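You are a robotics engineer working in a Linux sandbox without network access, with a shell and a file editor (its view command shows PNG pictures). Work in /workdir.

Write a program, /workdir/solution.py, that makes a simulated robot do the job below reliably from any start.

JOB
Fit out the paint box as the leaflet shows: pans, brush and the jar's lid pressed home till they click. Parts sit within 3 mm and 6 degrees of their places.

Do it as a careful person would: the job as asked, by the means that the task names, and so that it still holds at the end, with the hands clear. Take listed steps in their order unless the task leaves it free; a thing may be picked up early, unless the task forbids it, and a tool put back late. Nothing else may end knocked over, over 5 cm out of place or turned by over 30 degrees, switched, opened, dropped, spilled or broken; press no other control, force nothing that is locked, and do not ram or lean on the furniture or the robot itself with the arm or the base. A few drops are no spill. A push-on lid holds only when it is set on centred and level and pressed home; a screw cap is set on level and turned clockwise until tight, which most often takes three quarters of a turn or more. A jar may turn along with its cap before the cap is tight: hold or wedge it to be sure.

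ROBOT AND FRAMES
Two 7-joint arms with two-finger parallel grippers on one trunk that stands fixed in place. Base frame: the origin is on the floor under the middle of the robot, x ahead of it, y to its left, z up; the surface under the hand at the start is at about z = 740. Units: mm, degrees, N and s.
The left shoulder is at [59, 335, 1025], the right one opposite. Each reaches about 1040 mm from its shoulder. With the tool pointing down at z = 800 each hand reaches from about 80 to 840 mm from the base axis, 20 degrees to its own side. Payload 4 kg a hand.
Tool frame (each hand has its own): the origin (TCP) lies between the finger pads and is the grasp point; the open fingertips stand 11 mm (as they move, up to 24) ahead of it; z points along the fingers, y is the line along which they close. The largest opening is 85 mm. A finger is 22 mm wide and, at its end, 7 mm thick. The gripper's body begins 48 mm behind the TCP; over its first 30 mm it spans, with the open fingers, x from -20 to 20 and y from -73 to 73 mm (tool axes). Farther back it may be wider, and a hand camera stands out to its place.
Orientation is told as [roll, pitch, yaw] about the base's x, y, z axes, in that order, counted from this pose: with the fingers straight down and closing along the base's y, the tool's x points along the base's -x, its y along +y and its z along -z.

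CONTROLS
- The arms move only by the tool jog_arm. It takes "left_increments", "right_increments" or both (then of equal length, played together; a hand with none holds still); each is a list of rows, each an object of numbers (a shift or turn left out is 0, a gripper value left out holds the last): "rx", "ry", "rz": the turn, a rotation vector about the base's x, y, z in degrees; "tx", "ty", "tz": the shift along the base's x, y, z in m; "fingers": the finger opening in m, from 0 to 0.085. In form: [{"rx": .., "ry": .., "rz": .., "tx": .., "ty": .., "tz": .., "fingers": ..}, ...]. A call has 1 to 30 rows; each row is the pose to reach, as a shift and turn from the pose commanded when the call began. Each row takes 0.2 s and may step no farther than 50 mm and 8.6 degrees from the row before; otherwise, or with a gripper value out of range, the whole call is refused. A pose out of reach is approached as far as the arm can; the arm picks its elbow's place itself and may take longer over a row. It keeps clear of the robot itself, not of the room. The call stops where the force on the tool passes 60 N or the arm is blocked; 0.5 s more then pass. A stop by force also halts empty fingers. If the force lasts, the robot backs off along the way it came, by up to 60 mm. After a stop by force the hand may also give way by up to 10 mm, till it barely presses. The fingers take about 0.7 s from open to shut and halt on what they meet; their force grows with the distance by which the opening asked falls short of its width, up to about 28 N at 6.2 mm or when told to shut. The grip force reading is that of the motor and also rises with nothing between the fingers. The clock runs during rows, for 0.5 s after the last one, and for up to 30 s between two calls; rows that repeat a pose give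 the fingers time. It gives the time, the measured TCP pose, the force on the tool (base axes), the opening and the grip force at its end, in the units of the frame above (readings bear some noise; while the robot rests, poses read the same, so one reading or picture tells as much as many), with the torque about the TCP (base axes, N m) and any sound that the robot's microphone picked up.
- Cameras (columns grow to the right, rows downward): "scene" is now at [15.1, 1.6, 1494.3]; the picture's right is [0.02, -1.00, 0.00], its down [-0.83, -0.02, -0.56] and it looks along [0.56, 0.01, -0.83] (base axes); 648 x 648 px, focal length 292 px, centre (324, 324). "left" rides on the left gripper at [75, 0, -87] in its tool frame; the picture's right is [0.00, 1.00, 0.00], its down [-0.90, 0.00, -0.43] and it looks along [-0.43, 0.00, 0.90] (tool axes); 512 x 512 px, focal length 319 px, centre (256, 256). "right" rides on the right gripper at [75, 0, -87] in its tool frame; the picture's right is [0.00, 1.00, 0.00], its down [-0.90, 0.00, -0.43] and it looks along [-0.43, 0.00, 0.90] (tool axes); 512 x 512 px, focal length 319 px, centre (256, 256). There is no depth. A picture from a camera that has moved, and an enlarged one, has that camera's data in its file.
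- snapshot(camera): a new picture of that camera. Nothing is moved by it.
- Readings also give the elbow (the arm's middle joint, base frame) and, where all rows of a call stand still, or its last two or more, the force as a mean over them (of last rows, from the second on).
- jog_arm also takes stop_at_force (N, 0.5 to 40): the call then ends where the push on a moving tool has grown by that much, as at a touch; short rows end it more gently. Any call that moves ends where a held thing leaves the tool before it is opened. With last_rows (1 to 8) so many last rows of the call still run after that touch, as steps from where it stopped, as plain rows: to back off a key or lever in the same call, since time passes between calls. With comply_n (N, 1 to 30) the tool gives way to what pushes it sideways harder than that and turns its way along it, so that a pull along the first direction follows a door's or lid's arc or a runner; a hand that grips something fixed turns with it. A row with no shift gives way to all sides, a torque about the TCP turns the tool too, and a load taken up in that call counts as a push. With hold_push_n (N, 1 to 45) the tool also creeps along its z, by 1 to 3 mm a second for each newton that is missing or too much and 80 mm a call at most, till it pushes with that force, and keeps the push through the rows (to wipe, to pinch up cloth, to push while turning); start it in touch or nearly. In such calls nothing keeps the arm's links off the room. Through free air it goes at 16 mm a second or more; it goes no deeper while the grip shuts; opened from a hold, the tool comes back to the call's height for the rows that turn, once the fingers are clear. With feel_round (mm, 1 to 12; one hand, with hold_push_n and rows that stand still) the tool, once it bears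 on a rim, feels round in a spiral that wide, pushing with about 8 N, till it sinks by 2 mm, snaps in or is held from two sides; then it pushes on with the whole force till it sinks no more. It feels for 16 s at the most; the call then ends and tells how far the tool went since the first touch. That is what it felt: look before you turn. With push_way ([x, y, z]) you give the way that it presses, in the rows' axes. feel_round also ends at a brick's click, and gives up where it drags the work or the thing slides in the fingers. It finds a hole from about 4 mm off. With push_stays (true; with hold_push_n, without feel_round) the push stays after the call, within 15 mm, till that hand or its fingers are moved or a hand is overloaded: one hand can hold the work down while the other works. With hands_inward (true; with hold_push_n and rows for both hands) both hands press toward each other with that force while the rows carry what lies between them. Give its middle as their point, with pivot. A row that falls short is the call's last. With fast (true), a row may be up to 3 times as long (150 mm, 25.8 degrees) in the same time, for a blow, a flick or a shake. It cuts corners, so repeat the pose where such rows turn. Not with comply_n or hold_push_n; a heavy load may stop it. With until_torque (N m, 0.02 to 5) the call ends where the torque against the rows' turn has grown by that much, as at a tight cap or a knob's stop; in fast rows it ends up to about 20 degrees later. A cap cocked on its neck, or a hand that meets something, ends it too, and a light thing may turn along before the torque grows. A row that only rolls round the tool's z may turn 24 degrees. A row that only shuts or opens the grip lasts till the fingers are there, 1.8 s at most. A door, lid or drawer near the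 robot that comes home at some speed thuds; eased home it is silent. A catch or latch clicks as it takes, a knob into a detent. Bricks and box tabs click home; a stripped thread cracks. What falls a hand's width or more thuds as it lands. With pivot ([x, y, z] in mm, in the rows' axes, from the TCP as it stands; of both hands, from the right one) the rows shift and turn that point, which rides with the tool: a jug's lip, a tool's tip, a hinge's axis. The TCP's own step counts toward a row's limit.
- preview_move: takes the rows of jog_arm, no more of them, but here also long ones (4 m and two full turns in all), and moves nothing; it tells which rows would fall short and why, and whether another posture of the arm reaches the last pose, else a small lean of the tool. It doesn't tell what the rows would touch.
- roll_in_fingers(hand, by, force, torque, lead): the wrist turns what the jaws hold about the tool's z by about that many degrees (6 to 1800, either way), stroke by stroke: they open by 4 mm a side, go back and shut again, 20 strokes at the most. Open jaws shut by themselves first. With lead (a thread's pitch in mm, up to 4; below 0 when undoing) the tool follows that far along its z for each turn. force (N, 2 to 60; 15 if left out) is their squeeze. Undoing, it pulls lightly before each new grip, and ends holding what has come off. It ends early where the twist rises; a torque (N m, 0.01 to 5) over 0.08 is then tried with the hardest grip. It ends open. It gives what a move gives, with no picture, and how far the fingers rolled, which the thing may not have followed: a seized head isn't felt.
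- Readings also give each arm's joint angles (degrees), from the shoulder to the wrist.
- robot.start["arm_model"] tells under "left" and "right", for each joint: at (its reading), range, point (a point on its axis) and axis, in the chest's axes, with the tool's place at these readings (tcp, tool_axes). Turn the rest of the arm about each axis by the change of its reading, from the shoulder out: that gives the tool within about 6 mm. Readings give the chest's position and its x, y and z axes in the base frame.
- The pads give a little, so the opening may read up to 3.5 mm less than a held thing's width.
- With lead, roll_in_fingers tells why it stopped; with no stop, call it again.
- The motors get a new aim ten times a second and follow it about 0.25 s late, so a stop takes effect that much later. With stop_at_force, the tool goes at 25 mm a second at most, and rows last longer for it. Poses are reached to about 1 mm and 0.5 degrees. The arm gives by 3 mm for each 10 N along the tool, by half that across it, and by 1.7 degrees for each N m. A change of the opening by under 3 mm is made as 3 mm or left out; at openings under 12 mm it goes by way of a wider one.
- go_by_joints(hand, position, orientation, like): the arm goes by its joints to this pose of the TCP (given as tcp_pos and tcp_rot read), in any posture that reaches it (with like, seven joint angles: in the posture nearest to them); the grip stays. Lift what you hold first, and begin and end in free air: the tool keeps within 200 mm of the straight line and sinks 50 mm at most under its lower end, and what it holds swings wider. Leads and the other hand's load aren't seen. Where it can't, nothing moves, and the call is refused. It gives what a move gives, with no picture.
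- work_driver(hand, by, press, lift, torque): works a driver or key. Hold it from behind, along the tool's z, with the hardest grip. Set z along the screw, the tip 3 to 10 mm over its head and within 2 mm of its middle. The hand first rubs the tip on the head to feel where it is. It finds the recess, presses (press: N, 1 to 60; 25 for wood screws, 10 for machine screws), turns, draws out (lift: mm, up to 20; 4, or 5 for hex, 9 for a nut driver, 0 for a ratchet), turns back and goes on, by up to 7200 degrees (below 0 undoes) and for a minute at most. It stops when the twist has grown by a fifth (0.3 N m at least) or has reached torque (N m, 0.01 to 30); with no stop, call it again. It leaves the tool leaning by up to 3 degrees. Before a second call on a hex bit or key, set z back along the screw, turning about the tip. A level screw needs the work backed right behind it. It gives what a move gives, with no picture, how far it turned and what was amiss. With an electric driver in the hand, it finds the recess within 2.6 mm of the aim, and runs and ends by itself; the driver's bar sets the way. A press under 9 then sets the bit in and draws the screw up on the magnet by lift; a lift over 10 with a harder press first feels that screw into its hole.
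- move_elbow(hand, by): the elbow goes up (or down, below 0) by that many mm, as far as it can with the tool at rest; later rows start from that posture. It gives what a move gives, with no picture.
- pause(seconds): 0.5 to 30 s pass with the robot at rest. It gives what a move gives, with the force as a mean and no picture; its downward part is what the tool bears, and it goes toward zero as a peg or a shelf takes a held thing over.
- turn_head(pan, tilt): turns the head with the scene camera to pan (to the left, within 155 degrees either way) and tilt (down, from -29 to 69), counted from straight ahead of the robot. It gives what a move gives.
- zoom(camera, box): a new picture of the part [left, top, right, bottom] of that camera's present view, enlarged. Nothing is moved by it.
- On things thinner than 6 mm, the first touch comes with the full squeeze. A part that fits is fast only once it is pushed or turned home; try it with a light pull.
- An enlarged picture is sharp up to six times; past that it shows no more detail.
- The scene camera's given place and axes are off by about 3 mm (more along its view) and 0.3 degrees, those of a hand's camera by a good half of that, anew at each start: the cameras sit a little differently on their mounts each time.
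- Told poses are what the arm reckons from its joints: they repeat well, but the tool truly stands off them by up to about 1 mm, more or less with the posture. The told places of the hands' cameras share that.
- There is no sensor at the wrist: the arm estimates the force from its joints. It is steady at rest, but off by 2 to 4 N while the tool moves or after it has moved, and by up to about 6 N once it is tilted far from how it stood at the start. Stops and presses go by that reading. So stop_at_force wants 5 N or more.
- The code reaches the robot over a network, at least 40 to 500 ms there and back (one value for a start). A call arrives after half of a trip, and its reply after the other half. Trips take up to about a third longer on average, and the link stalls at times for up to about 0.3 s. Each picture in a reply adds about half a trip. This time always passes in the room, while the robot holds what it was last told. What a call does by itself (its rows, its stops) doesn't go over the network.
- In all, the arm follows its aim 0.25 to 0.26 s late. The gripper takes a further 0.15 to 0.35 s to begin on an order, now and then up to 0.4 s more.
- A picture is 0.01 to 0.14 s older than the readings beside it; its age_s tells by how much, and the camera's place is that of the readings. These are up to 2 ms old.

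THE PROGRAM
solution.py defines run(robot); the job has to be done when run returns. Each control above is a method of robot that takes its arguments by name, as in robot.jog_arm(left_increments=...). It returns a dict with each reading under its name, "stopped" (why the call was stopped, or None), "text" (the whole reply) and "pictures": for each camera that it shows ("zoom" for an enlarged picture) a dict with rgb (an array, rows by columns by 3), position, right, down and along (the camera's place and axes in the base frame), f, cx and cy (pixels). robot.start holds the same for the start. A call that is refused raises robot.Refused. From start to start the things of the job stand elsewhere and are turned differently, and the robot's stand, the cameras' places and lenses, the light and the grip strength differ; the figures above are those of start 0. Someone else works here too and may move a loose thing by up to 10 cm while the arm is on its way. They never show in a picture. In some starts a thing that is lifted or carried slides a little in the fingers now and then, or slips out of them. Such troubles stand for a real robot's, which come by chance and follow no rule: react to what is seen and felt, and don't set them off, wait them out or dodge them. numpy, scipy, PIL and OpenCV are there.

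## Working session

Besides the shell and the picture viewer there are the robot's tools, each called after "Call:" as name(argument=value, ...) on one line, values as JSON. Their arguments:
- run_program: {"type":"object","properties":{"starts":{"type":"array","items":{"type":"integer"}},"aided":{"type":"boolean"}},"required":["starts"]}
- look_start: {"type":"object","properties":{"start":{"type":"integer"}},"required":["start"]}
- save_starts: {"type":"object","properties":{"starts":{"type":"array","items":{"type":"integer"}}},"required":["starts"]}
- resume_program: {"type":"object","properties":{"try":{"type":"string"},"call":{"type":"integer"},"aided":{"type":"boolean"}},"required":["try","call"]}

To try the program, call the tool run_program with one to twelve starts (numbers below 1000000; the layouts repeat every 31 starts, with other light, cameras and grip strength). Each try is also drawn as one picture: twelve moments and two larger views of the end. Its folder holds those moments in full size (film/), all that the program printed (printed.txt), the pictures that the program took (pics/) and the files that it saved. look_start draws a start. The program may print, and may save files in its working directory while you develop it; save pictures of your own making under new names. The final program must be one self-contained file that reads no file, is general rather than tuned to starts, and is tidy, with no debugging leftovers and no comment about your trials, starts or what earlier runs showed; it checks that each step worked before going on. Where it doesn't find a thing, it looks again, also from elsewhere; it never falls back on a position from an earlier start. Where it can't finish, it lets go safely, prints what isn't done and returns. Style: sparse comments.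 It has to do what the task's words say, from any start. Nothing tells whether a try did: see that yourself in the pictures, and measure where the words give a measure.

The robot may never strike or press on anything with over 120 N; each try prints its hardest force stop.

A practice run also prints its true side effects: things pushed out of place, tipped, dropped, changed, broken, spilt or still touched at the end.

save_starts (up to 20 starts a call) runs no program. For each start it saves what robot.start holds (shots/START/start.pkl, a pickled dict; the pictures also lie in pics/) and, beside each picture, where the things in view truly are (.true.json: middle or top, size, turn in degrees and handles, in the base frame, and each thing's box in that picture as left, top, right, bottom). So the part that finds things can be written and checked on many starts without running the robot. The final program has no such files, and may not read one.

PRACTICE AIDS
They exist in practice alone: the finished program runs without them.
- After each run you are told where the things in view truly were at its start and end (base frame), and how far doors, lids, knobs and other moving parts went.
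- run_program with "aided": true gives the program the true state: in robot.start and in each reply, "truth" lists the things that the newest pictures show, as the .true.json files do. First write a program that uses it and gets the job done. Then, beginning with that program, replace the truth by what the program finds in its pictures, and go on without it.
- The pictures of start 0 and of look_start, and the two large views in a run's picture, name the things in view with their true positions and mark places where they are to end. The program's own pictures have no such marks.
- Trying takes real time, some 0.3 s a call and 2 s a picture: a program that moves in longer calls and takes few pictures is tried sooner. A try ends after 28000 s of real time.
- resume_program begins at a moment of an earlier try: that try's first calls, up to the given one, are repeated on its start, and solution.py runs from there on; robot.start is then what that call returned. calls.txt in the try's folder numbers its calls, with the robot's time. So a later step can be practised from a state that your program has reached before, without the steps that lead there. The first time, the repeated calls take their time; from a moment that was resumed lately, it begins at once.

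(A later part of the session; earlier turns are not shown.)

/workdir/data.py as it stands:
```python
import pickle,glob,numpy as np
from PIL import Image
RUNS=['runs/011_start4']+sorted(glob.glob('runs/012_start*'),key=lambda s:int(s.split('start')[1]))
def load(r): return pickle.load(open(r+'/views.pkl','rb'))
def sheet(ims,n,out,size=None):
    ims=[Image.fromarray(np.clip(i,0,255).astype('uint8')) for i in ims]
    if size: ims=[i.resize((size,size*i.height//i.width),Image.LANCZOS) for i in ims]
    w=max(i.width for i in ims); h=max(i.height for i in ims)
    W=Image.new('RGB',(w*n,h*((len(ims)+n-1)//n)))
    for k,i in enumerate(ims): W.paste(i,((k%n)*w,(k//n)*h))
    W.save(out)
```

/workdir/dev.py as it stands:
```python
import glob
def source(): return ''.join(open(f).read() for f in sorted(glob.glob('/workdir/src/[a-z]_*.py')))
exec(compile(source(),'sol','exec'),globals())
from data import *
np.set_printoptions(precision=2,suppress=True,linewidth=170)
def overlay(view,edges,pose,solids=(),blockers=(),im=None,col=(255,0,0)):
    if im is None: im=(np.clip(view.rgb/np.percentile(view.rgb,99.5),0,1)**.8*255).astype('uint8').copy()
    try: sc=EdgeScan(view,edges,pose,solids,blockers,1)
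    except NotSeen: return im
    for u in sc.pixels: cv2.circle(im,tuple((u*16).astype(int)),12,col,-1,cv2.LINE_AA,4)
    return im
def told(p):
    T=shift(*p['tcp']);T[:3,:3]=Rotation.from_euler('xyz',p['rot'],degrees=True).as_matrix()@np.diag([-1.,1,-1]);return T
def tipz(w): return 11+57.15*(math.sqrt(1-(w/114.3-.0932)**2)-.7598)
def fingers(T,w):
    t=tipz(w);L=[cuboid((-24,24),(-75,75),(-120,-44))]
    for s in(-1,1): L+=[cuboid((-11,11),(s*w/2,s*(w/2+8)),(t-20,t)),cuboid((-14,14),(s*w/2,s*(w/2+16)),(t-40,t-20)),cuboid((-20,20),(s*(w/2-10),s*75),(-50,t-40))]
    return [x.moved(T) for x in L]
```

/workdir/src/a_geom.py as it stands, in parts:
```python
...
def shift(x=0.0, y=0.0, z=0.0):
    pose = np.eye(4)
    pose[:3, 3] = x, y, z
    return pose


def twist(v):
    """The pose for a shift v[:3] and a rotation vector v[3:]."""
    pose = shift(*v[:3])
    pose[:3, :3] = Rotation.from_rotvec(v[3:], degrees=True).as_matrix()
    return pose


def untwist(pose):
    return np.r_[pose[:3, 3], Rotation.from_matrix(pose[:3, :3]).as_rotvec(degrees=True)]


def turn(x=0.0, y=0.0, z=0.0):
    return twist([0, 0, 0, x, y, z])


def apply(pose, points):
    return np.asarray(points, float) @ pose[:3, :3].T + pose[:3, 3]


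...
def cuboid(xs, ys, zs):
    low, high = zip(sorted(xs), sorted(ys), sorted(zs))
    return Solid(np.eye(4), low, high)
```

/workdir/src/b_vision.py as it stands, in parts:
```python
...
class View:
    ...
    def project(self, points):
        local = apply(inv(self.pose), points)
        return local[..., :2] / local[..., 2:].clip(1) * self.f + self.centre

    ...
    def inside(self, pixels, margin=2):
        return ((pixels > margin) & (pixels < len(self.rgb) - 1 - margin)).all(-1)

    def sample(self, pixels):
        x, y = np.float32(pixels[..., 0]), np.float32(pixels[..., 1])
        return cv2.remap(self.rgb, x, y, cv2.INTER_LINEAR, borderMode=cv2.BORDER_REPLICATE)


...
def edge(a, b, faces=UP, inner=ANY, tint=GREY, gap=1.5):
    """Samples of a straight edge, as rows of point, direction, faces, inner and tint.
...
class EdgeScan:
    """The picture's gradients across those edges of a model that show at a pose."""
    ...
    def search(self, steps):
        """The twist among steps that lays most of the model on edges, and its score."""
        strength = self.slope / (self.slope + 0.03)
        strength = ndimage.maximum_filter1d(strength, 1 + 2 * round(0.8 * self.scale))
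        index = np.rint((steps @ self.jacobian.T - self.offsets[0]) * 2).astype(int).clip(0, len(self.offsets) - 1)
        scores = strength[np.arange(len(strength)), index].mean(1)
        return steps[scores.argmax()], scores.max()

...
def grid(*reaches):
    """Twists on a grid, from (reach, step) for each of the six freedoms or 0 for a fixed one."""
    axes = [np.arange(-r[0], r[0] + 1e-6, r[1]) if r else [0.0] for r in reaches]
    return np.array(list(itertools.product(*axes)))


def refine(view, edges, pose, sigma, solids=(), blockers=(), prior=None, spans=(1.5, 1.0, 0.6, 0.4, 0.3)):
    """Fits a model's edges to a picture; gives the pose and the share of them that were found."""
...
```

View /workdir/v/b.png

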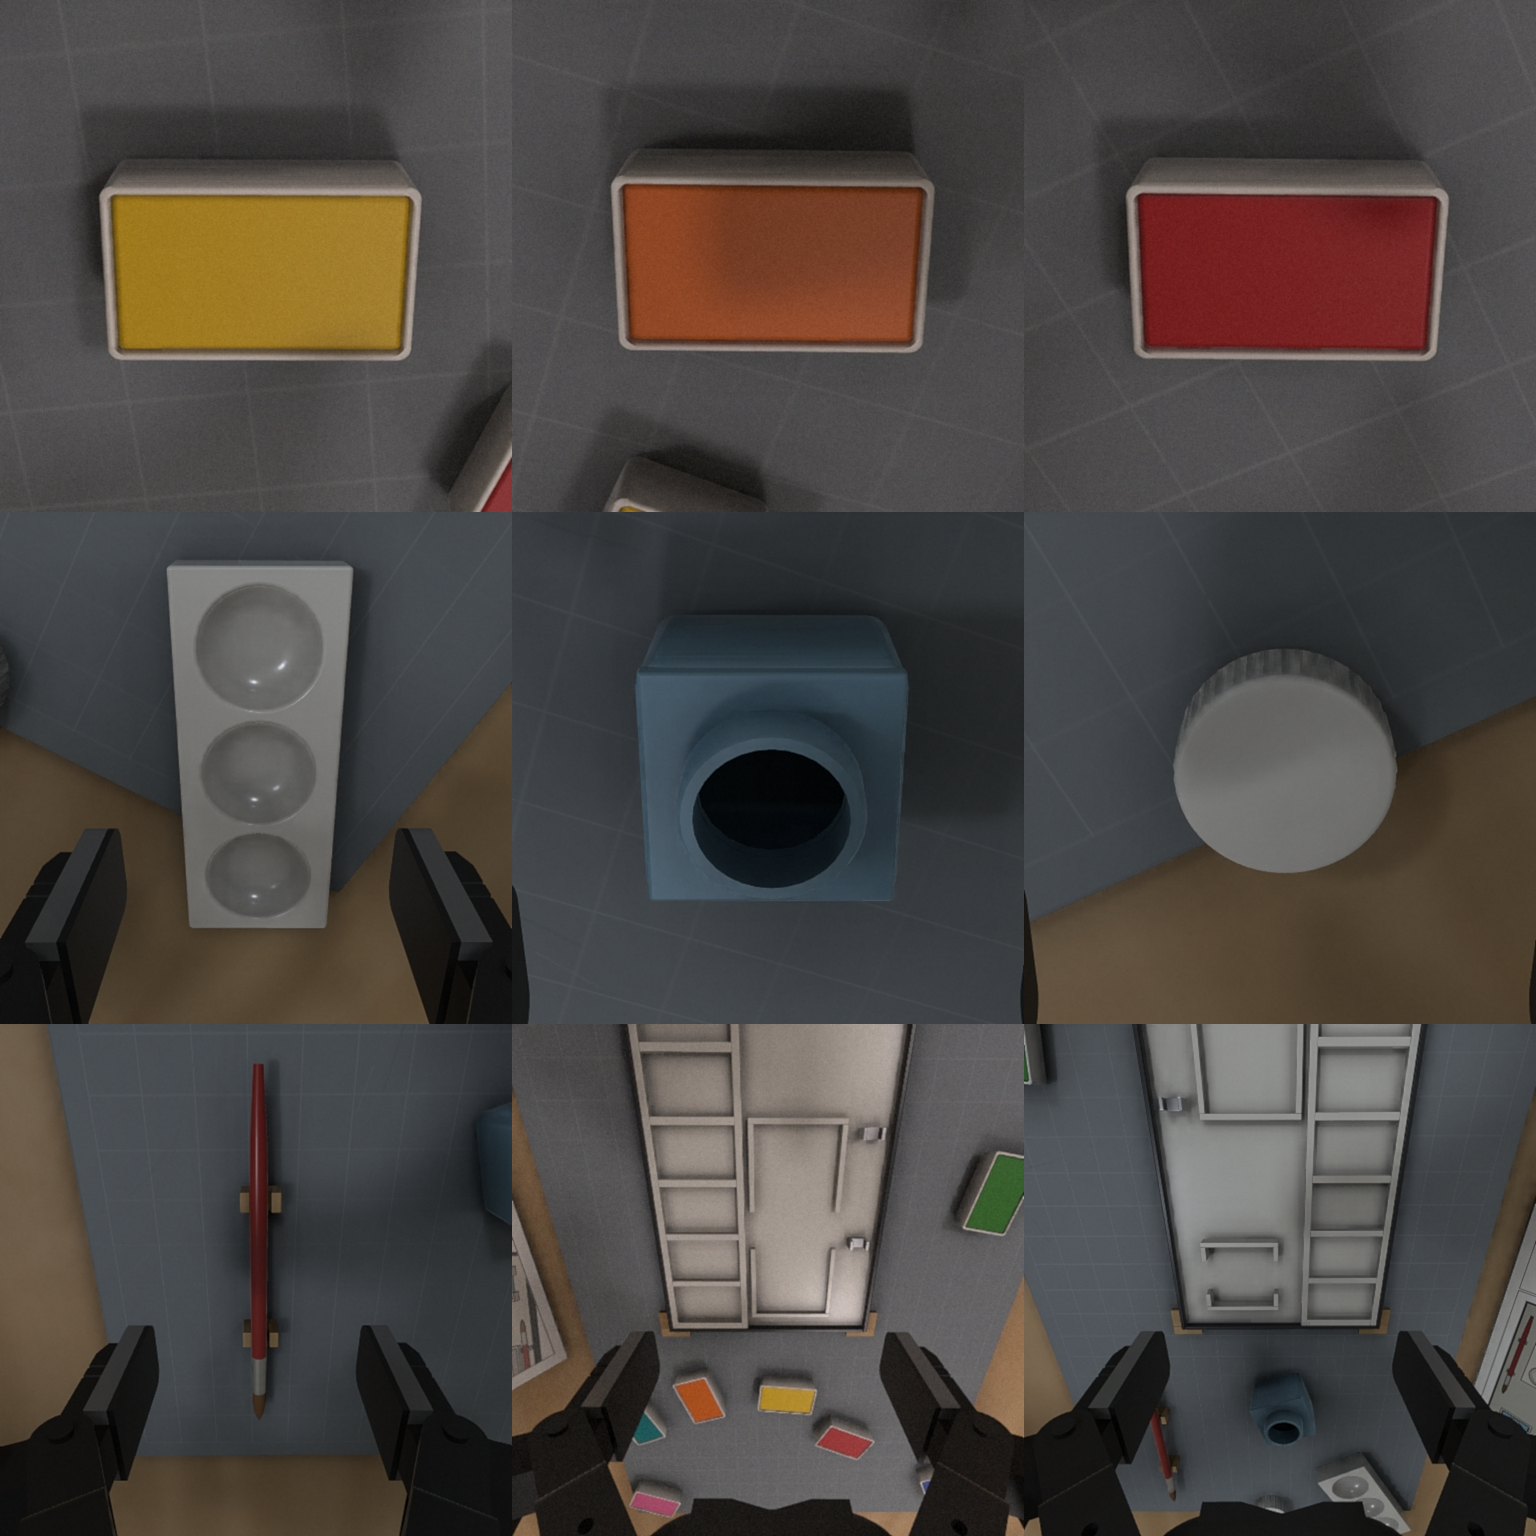

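```bash
cd /workdir && python3 -c "
from data import *
V=load(RUNS[0]);V2=load(RUNS[3])
sheet([V['sl']['rgb'],V['sr']['rgb'],V['leaf']['rgb'],V2['sl']['rgb'],V2['sr']['rgb'],V2['leaf']['rgb']],3,'v/a.png')
"; ls runs/004_start6/pics runs/005_start0/pics | head -40; ls v
```

```text
runs/004_start6/pics:
000_left.json
000_left.png
000_right.json
000_right.png
000_scene.json
000_scene.png
002_right.json
002_right.png
003_zoom.json
003_zoom.png
004_zoom.json
004_zoom.png
005_zoom.json
005_zoom.png
008_right.json
008_right.png
009_zoom.json
009_zoom.png
010_zoom.json
010_zoom.png
012_right.json
012_right.png
014_right.json
014_right.png
017_zoom.json
017_zoom.png

runs/005_start0/pics:
000_left.json
000_left.png
000_right.json
000_right.png
000_scene.json
000_scene.png
003_right.json
003_right.png
004_zoom.json
004_zoom.png
006_zoom.json
a.png
all0.png
all1.png
b.png
g_a.png
g_a0.png
g_a1.png
g_b.png
g_b0.png
g_box_left0.png
g_box_left1.png
g_box_left2.png
g_box_right0.png
g_box_right1.png
g_box_right2.png
g_c.png
g_c0.png
g_d.png
g_d0.png
g_downz.png
g_downz0.png
g_downz1.png
g_e.png
g_e0.png
g_e1.png
g_end.png
g_end0.png
g_end1.png
g_feelz.png
g_feelz0.png
g_feelz1.png
g_gripz.png
g_gripz0.png
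g_gripz1.png
g_hi_left0.png
g_hi_left1.png
g_hi_left2.png
g_hi_right0.png
g_hi_right1.png
g_hi_right2.png
g_hi_right3.png
g_hover.png
g_hover0.png
g_hover1.png
g_hoverz.png
g_hoverz0.png
g_hoverz1.png
g_inz.png
g_inz0.png
g_inz1.png
g_j.png
g_j0.png
g_l.png
g_l0.png
g_leaf.png
g_liftz.png
g_liftz0.png
g_liftz1.png
g_lo_left0.png
g_lo_left1.png
g_lo_left2.png
g_lo_right0.png
g_lo_right1.png
g_lo_right2.png
g_lo_right3.png
g_m.png
g_m0.png
g_pre.png
g_pre0.png
g_pre1.png
g_prez.png
g_prez0.png
g_prez1.png
g_r.png
g_r0.png
g_r1.png
g_s.png
g_s0.png
g_scene.png
g_sl.png
g_sr.png
g_upz.png
g_upz0.png
g_upz1.png
g_zo_left0.png
g_zo_left1.png
g_zo_left2.png
g_zo_right0.png
g_zo_right1.png
g_zo_right2.png
g_zo_right3.png
o_a0.png
o_a1.png
o_b0.png
o_c0.png
o_d0.png
o_e0.png
o_e1.png
```

View /workdir/v/a.png

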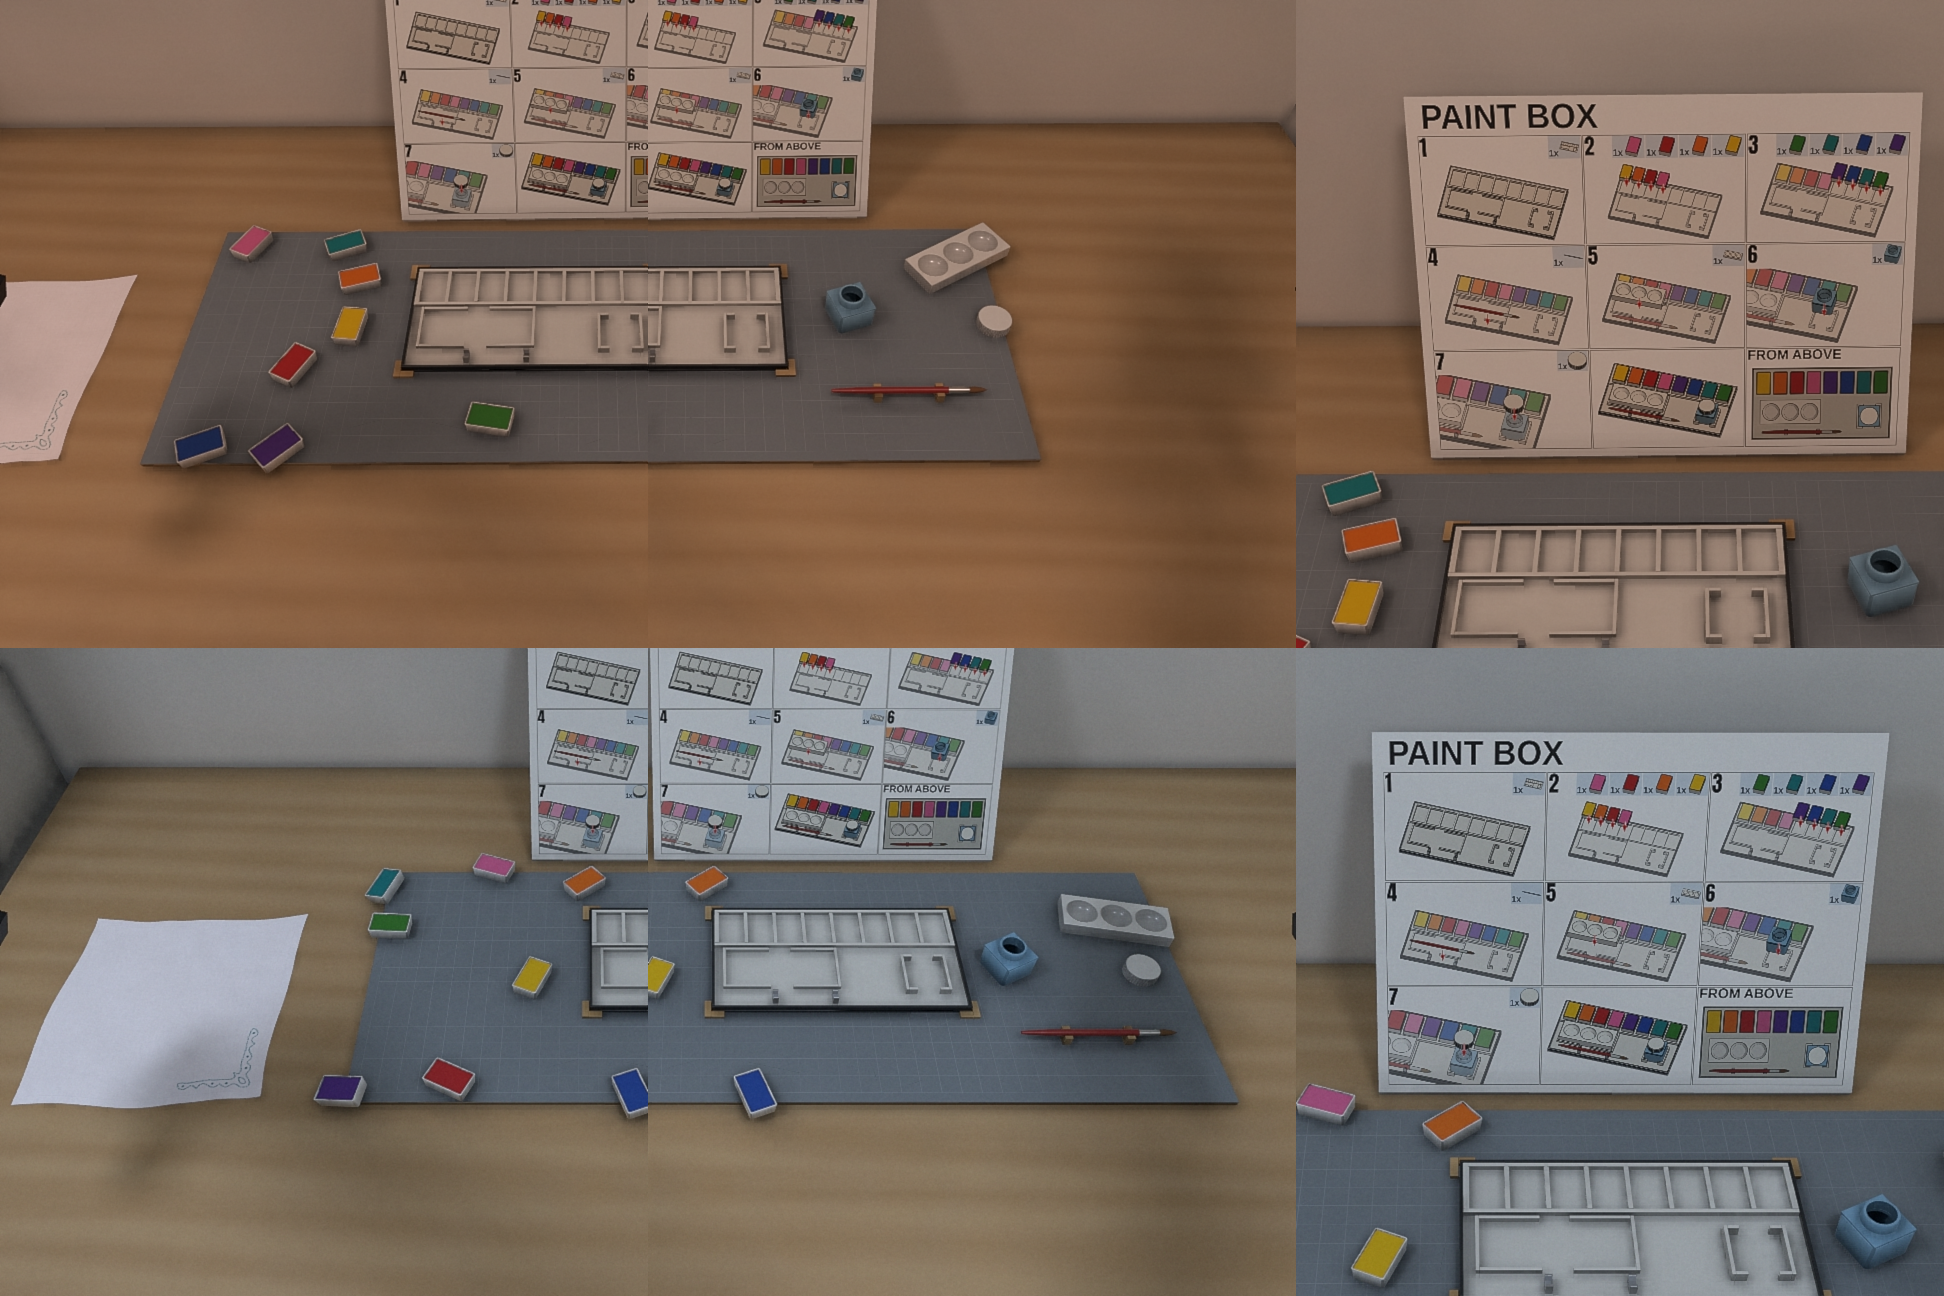

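```bash
cd /workdir && cat > src/c_models.py <<'E'


# ---------------------------------------------------------------- the things of the job

# The box's frame: origin under its middle, x towards the row of cells, y to the first cell.
BOARD_Z, TABLE_Z = 746.0, 740.0
FLOOR = 4.0
CELLS = [(42.1, (3.5 - i) * 32.8) for i in range(8)]
JAR_POCKET, DISH_POCKET = (-25.5, -94.3), (-15.5, 61.6)
CLIPS = [(-56.0, 6.0), (-56.0, 70.0)]


def box_model():
    edges, solids = [], [cuboid((-72, 72), (-138, 138), (0, FLOOR))]

    def wall(xs, ys, top, sides):
        solid = cuboid(xs, ys, (0, top))
        solids.append(solid)
        low, high = np.array(solid.low), np.array(solid.high)
        across = int(np.argmin((high - low)[:2]))
        inset = 2 * np.eye(3)[1 - across]
        for side in sides:
            a, b = low + inset, high - inset
            a[across] = b[across] = (high if side > 0 else low)[across]
            edges.append(edge((*a[:2], top), (*b[:2], top), gap=4))
            edges.append(edge((*a[:2], 5), (*b[:2], 5), side * np.eye(3)[across], gap=4))

    for x, y in CELLS:
        wall((x - 26.9, x - 22.94), (y - 14.5, y + 14.5), 10, (-1, 1))
        wall((x + 22.94, x + 26.9), (y - 14.5, y + 14.5), 10, (-1,))
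    for i in range(9):
        y = (i - 4) * 32.8
        wall((19.2, 65), (y - 1.93, y + 1.93), 10, (1,) if i == 0 else (-1,) if i == 8 else (-1, 1))
    for (x, y), hx, hy, top in ((JAR_POCKET, 21.35, 21.35, 14.3), (DISH_POCKET, 24.5, 60.3, 10.1)):
        for s in (-1, 1):
            wall((x - hx, x + hx), (y + s * hy, y + s * (hy + 2.9)), top, (-1, 1))
            for t in (-1, 1):
                wall((x + t * hx, x + t * (hx + 2.9)), (y + s * 12, y + s * (hy + 2.9)), top, (-1, 1))
    wall((-72, -68.8), (-135, 135), 8.2, (1,))
    for s in (-1, 1):
        wall((-68, 14), (s * 134.9, s * 138), 8.2, (-s,))
    solids += [cuboid((x - 6, x + 6), (y - 3, y + 3), (0, 14)) for x, y in CLIPS]
    return np.concatenate(edges), solids


BOX_EDGES, BOX_SOLIDS = box_model()
E
cat > t2.py <<'E'
from dev import *
def hs(c):
    h=cv2.cvtColor(np.float32(c).reshape(1,1,3),cv2.COLOR_RGB2HSV)[0,0];return h
E,S=BOX_EDGES,BOX_SOLIDS
floor=np.array([[x,y,5] for x in(-55,-40,-25,-10,5) for y in(-55,-45,-35,-25,-15)])
OUT={}
for r in RUNS:
    V=load(r);T0=V['scene']['truth']
    B=np.array([t['centre'] for t in T0 if t['name']=='paint box'][0])-[0,0,7];T=shift(*B)
    W={};P={}
    for k in V:
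        if not(k.startswith('box_') or k in('sl','sr')): continue
        if k.startswith('box_left') and r[-2:] in('t7','25'): continue
        v=View(V[k]);bl=fingers(told(V[k]),85) if 'tcp' in V[k] else []
        try:
            st,sc=EdgeScan(v,E,T,S,bl,12).search(grid((8,1),(8,1),(4.5,1.5),0,0,0))
            T2,ql=refine(v,E,T@twist(st),[5,5,5,1,1,1],S,bl)
        except NotSeen: continue
        px=v.project(apply(T2,floor));px=px[v.inside(px)];P[k]=(T2,ql)
        if len(px)>5:
            w=np.median(v.sample(px[None])[0],0);W.setdefault(V[k].get('hand','scene'),[]).append(w/w.mean())
    print(r[-4:],{k:round(p[1],2) for k,p in P.items()})
    print('   ',{k:(np.mean(w,0),np.round(np.ptp(w,axis=0).max(),3)) for k,w in W.items()})
    OUT[r]=dict(white={k:np.mean(w,0) for k,w in W.items()},box=P)
pickle.dump(OUT,open('boxfits.pkl','wb'))
E
python3 t2.py | sed 's/np.float[0-9]*//g; s/array//g; s/, dtype=float32//g'
```

```text
art4 {'sl': (0.92), 'sr': (0.99), 'box_left0': (0.81), 'box_left1': (0.59), 'box_left2': (0.54), 'box_right0': (0.85), 'box_right1': (0.81), 'box_right2': (0.71)}
    {'scene': (([1.15, 0.98, 0.87]), (0.003)), 'left': (([1.07, 1.  , 0.94]), (0.017)), 'right': (([1.  , 1.01, 1.  ]), (0.005))}
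art7 {'sl': (0.9), 'sr': (0.98), 'box_right0': (0.83), 'box_right1': (0.78), 'box_right2': (0.72)}
    {'scene': (([1.02, 0.99, 0.99]), (0.002)), 'right': (([1.01, 1.  , 1.  ]), (0.005))}
art9 {'sl': (0.97), 'sr': (0.98), 'box_left0': (0.79), 'box_left1': (0.55), 'box_left2': (0.59), 'box_right0': (0.86), 'box_right1': (0.84), 'box_right2': (0.74)}
    {'scene': (([1.05, 0.99, 0.96]), (0.007)), 'left': (([1.05, 0.99, 0.96]), (0.014)), 'right': (([1.07, 0.99, 0.94]), (0.017))}
rt13 {'sl': (0.94), 'sr': (0.94), 'box_left0': (0.83), 'box_left1': (0.8), 'box_left2': (0.76), 'box_right0': (0.86), 'box_right1': (0.84), 'box_right2': (0.74)}
    {'scene': (([0.96, 1.  , 1.04]), (0.0)), 'left': (([1.  , 0.99, 1.01]), (0.011)), 'right': (([0.98, 0.99, 1.03]), (0.006))}
rt14 {'sl': (0.93), 'sr': (0.94), 'box_left0': (0.86), 'box_left1': (0.8), 'box_left2': (0.66), 'box_right0': (0.86), 'box_right1': (0.8), 'box_right2': (0.72)}
    {'scene': (([1.05, 1.  , 0.95]), (0.012)), 'left': (([1.03, 1.  , 0.97]), (0.011)), 'right': (([1.08, 0.99, 0.93]), (0.011))}
rt21 {'sl': (0.87), 'sr': (0.89), 'box_left0': (0.82), 'box_left1': (0.6), 'box_left2': (0.77), 'box_right0': (0.88), 'box_right1': (0.84), 'box_right2': (0.73)}
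    {'scene': (([1., 1., 1.]), (0.004)), 'left': (([1.03, 0.99, 0.98]), (0.014)), 'right': (([1.01, 1.  , 0.99]), (0.011))}
rt25 {'sl': (0.93), 'sr': (0.95), 'box_right0': (0.85), 'box_right1': (0.8), 'box_right2': (0.74)}
    {'scene': (([0.99, 0.99, 1.02]), (0.004)), 'right': (([0.99, 0.99, 1.02]), (0.003))}
rt26 {'sl': (0.96), 'sr': (0.96), 'box_left0': (0.83), 'box_left1': (0.78), 'box_left2': (0.76), 'box_right0': (0.87), 'box_right1': (0.82), 'box_right2': (0.73)}
    {'scene': (([1.04, 0.99, 0.97]), (0.002)), 'left': (([1.04, 1.  , 0.96]), (0.019)), 'right': (([1.04, 1.  , 0.96]), (0.002))}
rt28 {'sl': (0.91), 'sr': (0.96), 'box_left0': (0.81), 'box_left1': (0.78), 'box_left2': (0.77), 'box_right0': (0.85), 'box_right1': (0.82), 'box_right2': (0.71)}
    {'scene': (([1.04, 0.99, 0.97]), (0.002)), 'left': (([1.03, 0.99, 0.97]), (0.005)), 'right': (([1.03, 1.  , 0.97]), (0.009))}
rt30 {'sl': (0.96), 'sr': (0.93), 'box_left0': (0.85), 'box_left1': (0.77), 'box_left2': (0.75), 'box_right0': (0.86), 'box_right1': (0.8), 'box_right2': (0.73)}
    {'scene': (([1.03, 1.01, 0.96]), (0.0)), 'left': (([1.06, 1.  , 0.94]), (0.01)), 'right': (([1.02, 1.  , 0.97]), (0.01))}
```

```bash
cd /workdir && cat > t3.py <<'E'
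from dev import *
F=pickle.load(open('boxfits.pkl','rb'));ims=[]
for r,k in((RUNS[0],'box_left1'),(RUNS[2],'box_left2'),(RUNS[1],'box_right2')):
    V=load(r);v=View(V[k]);T,q=F[r]['box'][k];bl=fingers(told(V[k]),85)
    print({k:(untwist(p[0]),round(float(p[1]),2)) for k,p in F[r]['box'].items()})
    ims.append(overlay(v,BOX_EDGES,T,BOX_SOLIDS,bl))
sheet(ims,3,'v/a.png',660)
E
python3 t3.py | sed 's/array//g'
```

```text
{'sl': (([638.25,  60.09, 751.32,  -0.11,   0.17,   0.36]), 0.92), 'sr': (([638.95,  60.12, 750.79,  -0.23,   0.5 ,   0.19]), 0.99), 'box_left0': (([643.97,  62.53, 747.26,  -0.01,  -0.01,  -0.27]), 0.81), 'box_left1': (([645.17,  61.35, 748.01,  -0.35,   0.27,  -0.28]), 0.59), 'box_left2': (([645.56,  59.88, 747.8 ,  -0.41,   0.73,  -0.03]), 0.54), 'box_right0': (([642.78,  60.5 , 748.52,   0.05,  -0.03,   0.12]), 0.85), 'box_right1': (([643.15,  60.02, 748.37,  -0.08,  -0.03,   0.13]), 0.81), 'box_right2': (([643.  ,  59.67, 748.57,   0.03,  -0.01,   0.11]), 0.71)}
{'sl': (([642.32,  61.67, 749.38,  -0.02,   0.39,   0.25]), 0.97), 'sr': (([644.16,  61.75, 747.51,  -0.05,   0.58,   0.13]), 0.98), 'box_left0': (([642.19,  60.06, 742.96,  -0.2 ,   0.02,  -0.08]), 0.79), 'box_left1': (([645.58,  60.15, 746.1 ,   0.59,   0.18,   0.04]), 0.55), 'box_left2': (([645.04,  60.7 , 743.01,  -0.1 ,   0.13,  -0.18]), 0.59), 'box_right0': (([643.99,  58.66, 747.68,   0.07,  -0.16,  -0.17]), 0.86), 'box_right1': (([642.85,  59.06, 746.99,  -0.23,  -0.15,  -0.19]), 0.84), 'box_right2': (([643.11,  60.69, 747.17,  -0.12,   0.05,  -0.16]), 0.74)}
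{'sl': (([692.51,  59.96, 747.71,  -0.08,   0.16,   0.04]), 0.9), 'sr': (([695.51,  60.04, 744.89,  -0.08,   0.4 ,  -0.09]), 0.98), 'box_right0': (([692.02,  62.37, 748.5 ,   0.15,  -0.05,   0.18]), 0.83), 'box_right1': (([694.3 ,  61.5 , 748.73,   0.03,   0.09,   0.11]), 0.78), 'box_right2': (([694.07,  58.72, 747.12,  -0.01,  -0.02,  -0.02]), 0.72)}
```

View /workdir/v/a.png

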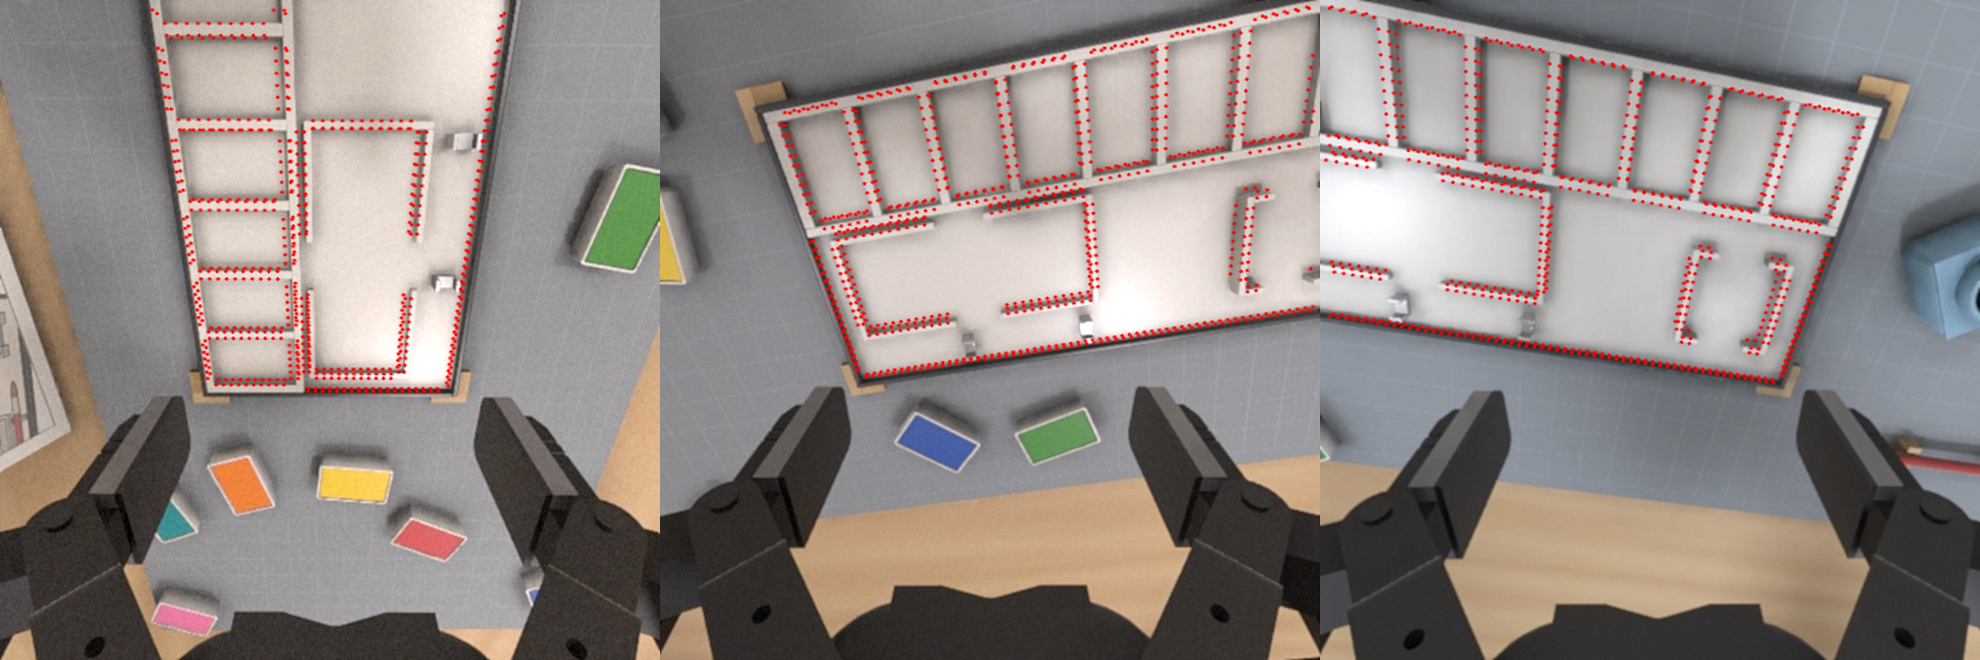

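```bash
cd /workdir && python3 - <<'E'
import re
s=open('src/c_models.py').read()
s=s.replace('''    def wall(xs, ys, top, sides):''','''    def wall(xs, ys, top, sides, bright=1):''')
s=s.replace('''            edges.append(edge((*a[:2], top), (*b[:2], top), gap=4))
            edges.append(edge((*a[:2], 5), (*b[:2], 5), side * np.eye(3)[across], gap=4))
''','''            out = side * np.eye(3)[across]
            edges.append(edge((*a[:2], top), (*b[:2], top), UP if bright > 0 else -out, -bright * out, gap=4))
            edges.append(edge((*a[:2], 5), (*b[:2], 5), out, out, gap=4))
''')
s=s.replace("8.2, (1,))","8.2, (1,), -1)").replace("8.2, (-s,))","8.2, (-s,), -1)")
open('src/c_models.py','w').write(s)
E
python3 t2.py | sed 's/np.float[0-9]*//g; s/array//g; s/, dtype=float32//g' | grep -v scene;  python3 t3.py | sed 's/array//g'
```

```text
art4 {'sl': (0.82), 'sr': (0.81), 'box_left0': (0.8), 'box_left1': (0.74), 'box_left2': (0.72), 'box_right0': (0.85), 'box_right1': (0.77), 'box_right2': (0.71)}
art7 {'sl': (0.83), 'sr': (0.81), 'box_right0': (0.8), 'box_right1': (0.76), 'box_right2': (0.7)}
art9 {'sl': (0.84), 'sr': (0.8), 'box_left0': (0.81), 'box_left1': (0.72), 'box_left2': (0.71), 'box_right0': (0.87), 'box_right1': (0.79), 'box_right2': (0.73)}
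rt13 {'sl': (0.86), 'sr': (0.87), 'box_left0': (0.81), 'box_left1': (0.75), 'box_left2': (0.72), 'box_right0': (0.85), 'box_right1': (0.79), 'box_right2': (0.73)}
rt14 {'sl': (0.84), 'sr': (0.82), 'box_left0': (0.83), 'box_left1': (0.77), 'box_left2': (0.73), 'box_right0': (0.86), 'box_right1': (0.76), 'box_right2': (0.71)}
rt21 {'sl': (0.76), 'sr': (0.76), 'box_left0': (0.84), 'box_left1': (0.76), 'box_left2': (0.73), 'box_right0': (0.88), 'box_right1': (0.81), 'box_right2': (0.72)}
rt25 {'sl': (0.84), 'sr': (0.82), 'box_right0': (0.81), 'box_right1': (0.76), 'box_right2': (0.72)}
rt26 {'sl': (0.82), 'sr': (0.83), 'box_left0': (0.79), 'box_left1': (0.73), 'box_left2': (0.71), 'box_right0': (0.83), 'box_right1': (0.79), 'box_right2': (0.7)}
rt28 {'sl': (0.82), 'sr': (0.81), 'box_left0': (0.84), 'box_left1': (0.74), 'box_left2': (0.73), 'box_right0': (0.84), 'box_right1': (0.78), 'box_right2': (0.71)}
rt30 {'sl': (0.85), 'sr': (0.85), 'box_left0': (0.81), 'box_left1': (0.73), 'box_left2': (0.7), 'box_right0': (0.86), 'box_right1': (0.77), 'box_right2': (0.72)}
{'sl': (([638.61,  60.1 , 750.94,  -0.13,   0.22,   0.32]), 0.82), 'sr': (([644.49,  59.89, 744.08,  -0.18,   0.11,   0.36]), 0.81), 'box_left0': (([643.94,  62.54, 747.28,  -0.02,  -0.01,  -0.27]), 0.8), 'box_left1': (([642.09,  61.46, 746.96,   0.03,  -0.01,  -0.34]), 0.74), 'box_left2': (([642.2 ,  60.04, 746.65,  -0.08,  -0.18,  -0.33]), 0.72), 'box_right0': (([642.75,  60.51, 748.55,   0.04,  -0.03,   0.1 ]), 0.85), 'box_right1': (([643.12,  60.01, 748.27,  -0.1 ,  -0.06,   0.13]), 0.77), 'box_right2': (([642.98,  59.68, 748.48,   0.03,   0.02,   0.11]), 0.71)}
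{'sl': (([642.23,  61.63, 749.5 ,  -0.07,   0.42,   0.2 ]), 0.84), 'sr': (([646.36,  61.68, 744.86,  -0.03,   0.44,   0.21]), 0.8), 'box_left0': (([642.15,  60.06, 742.98,  -0.2 ,   0.03,  -0.08]), 0.81), 'box_left1': (([642.49,  60.01, 742.42,   0.04,  -0.09,  -0.05]), 0.72), 'box_left2': (([642.69,  60.6 , 742.78,   0.01,  -0.16,  -0.03]), 0.71), 'box_right0': (([643.96,  58.67, 747.71,   0.07,  -0.16,  -0.19]), 0.87), 'box_right1': (([642.82,  59.06, 746.89,  -0.25,  -0.19,  -0.19]), 0.79), 'box_right2': (([643.08,  60.7 , 747.09,  -0.12,   0.08,  -0.17]), 0.73)}
{'sl': (([694.21,  60.08, 745.93,  -0.03,   0.17,   0.06]), 0.83), 'sr': (([697.  ,  59.97, 743.2 ,  -0.04,   0.32,  -0.  ]), 0.81), 'box_right0': (([692.03,  62.38, 748.47,   0.13,  -0.05,   0.17]), 0.8), 'box_right1': (([694.28,  61.47, 748.59,  -0.01,   0.07,   0.11]), 0.76), 'box_right2': (([694.04,  58.73, 747.05,  -0.02,   0.05,  -0.03]), 0.7)}
```

View /workdir/v/a.png

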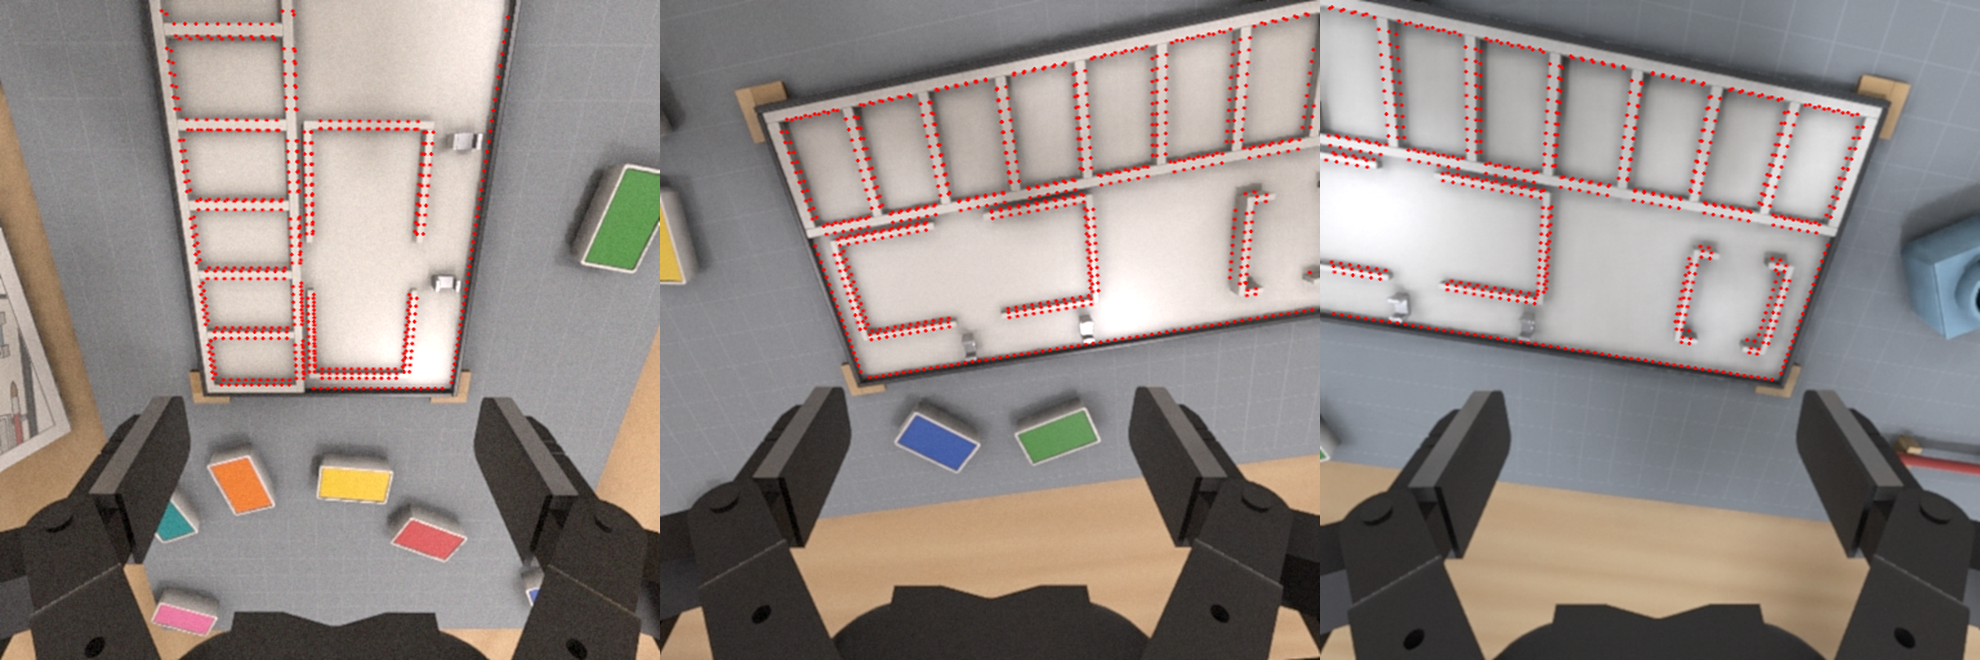

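```bash
cd /workdir && cat > t4.py <<'E'
from dev import *
F=pickle.load(open('boxfits.pkl','rb'))
def mount_from(pairs):
    def miss(v):
        box=shift(v[6],v[7],746)@turn(z=v[8])
        e=[untwist(inv(box)@told@twist(v[:6])@seen)/[.4,.4,.4,.1,.1,.1] for told,seen in pairs]
        return np.concatenate(e+[v[:6]/[1.5,1.5,2,.2,.2,.2]])
    b=pairs[0][0]@pairs[0][1]
    r=least_squares(miss,np.r_[np.zeros(6),b[:2,3],0]);return r.x,miss(r.x)
for r in RUNS:
    V=load(r);F[r]['mount']={}
    for h in('left','right'):
        ks=[k for k in F[r]['box'] if h in k]
        if not ks: continue
        pairs=[(View(V[k]).told,inv(View(V[k]).told)@F[r]['box'][k][0]) for k in ks]
        x,m=mount_from(pairs);F[r]['mount'][h]=twist(x[:6]);x2,_=mount_from(pairs[::2])
        print(r[-4:],h,x,'res',np.round(np.abs(m[:-6].reshape(-1,6)).max(0)*[.4,.4,.4,.1,.1,.1],2),'d2',np.abs(x2-x)[:3].max().round(2))
pickle.dump(F,open('boxfits.pkl','wb'))
E
python3 t4.py
```

```text
art4 left [ -1.18  -1.31   0.44  -0.04  -0.01   0.02 643.35  60.94  -0.33] res [0.2  0.32 0.34 0.08 0.13 0.04] d2 0.22
art4 right [ -0.3   -0.79   2.26   0.04  -0.03  -0.01 642.75  60.02   0.11] res [0.05 0.12 0.12 0.06 0.03 0.02] d2 0.07
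art7 right [ -1.49   0.23   2.32   0.02  -0.07   0.   692.6   60.29   0.05] res [0.02 0.06 0.91 0.08 0.12 0.11] d2 0.26
art9 left [ -0.1    1.45  -2.86  -0.06   0.08   0.04 642.32  60.38  -0.05] res [0.06 0.07 0.39 0.11 0.08 0.02] d2 0.28
art9 right [  1.39  -0.54   1.03   0.15  -0.11  -0.07 643.76  59.75  -0.16] res [0.04 0.11 0.37 0.1  0.06 0.01] d2 0.17
rt13 left [  -0.71    1.6    -3.68   -0.01    0.06    0.06  642.81 -138.53   -0.  ] res [0.07 0.21 0.08 0.07 0.06 0.04] d2 0.2
rt13 right [  -0.56    0.12    2.57   -0.19   -0.02    0.    643.19 -139.64   -0.26] res [0.09 0.15 0.37 0.05 0.03 0.04] d2 0.11
rt14 left [  1.11  -1.03  -0.06   0.11   0.13   0.05 642.48 -40.42  -0.16] res [0.08 0.02 0.21 0.12 0.06 0.03] d2 0.1
rt14 right [ -0.21   0.78  -1.38  -0.06  -0.07  -0.03 642.18 -40.1   -0.05] res [0.21 0.11 0.09 0.07 0.13 0.02] d2 0.09
rt21 left [ -0.12   0.83   1.88   0.01  -0.01  -0.   642.43  60.99  -0.2 ] res [0.13 0.07 0.05 0.09 0.04 0.06] d2 0.13
rt21 right [ -0.66  -1.3    2.26   0.19   0.04   0.03 642.43  60.41   0.2 ] res [0.15 0.06 0.2  0.1  0.06 0.03] d2 0.08
rt25 right [  0.43   0.34   2.19   0.19  -0.08  -0.04 692.99   9.43  -0.21] res [0.16 0.17 0.11 0.11 0.1  0.03] d2 0.15
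rt26 left [  1.7    0.62   2.6    0.08   0.26   0.09 692.66  11.39  -0.02] res [0.16 0.   0.11 0.13 0.09 0.01] d2 0.19
rt26 right [  0.63   1.55   2.63   0.09   0.11   0.03 692.36  10.42  -0.09] res [0.04 0.13 0.25 0.15 0.15 0.02] d2 0.08
rt28 left [ -0.21   0.95  -0.05  -0.04  -0.     0.01 642.4   60.72   0.08] res [0.14 0.1  0.29 0.13 0.06 0.02] d2 0.09
rt28 right [  0.77   1.71   4.38   0.1   -0.02  -0.02 642.79  59.86   0.18] res [0.16 0.13 0.32 0.13 0.06 0.03] d2 0.16
rt30 left [  1.58  -0.06   0.13   0.12   0.04  -0.01 642.79 -89.4    0.13] res [0.07 0.15 0.14 0.08 0.04 0.02] d2 0.09
rt30 right [  0.72   0.31  -3.03   0.05  -0.13  -0.07 642.89 -90.53  -0.06] res [0.04 0.05 0.09 0.1  0.1  0.02] d2 0.15
```

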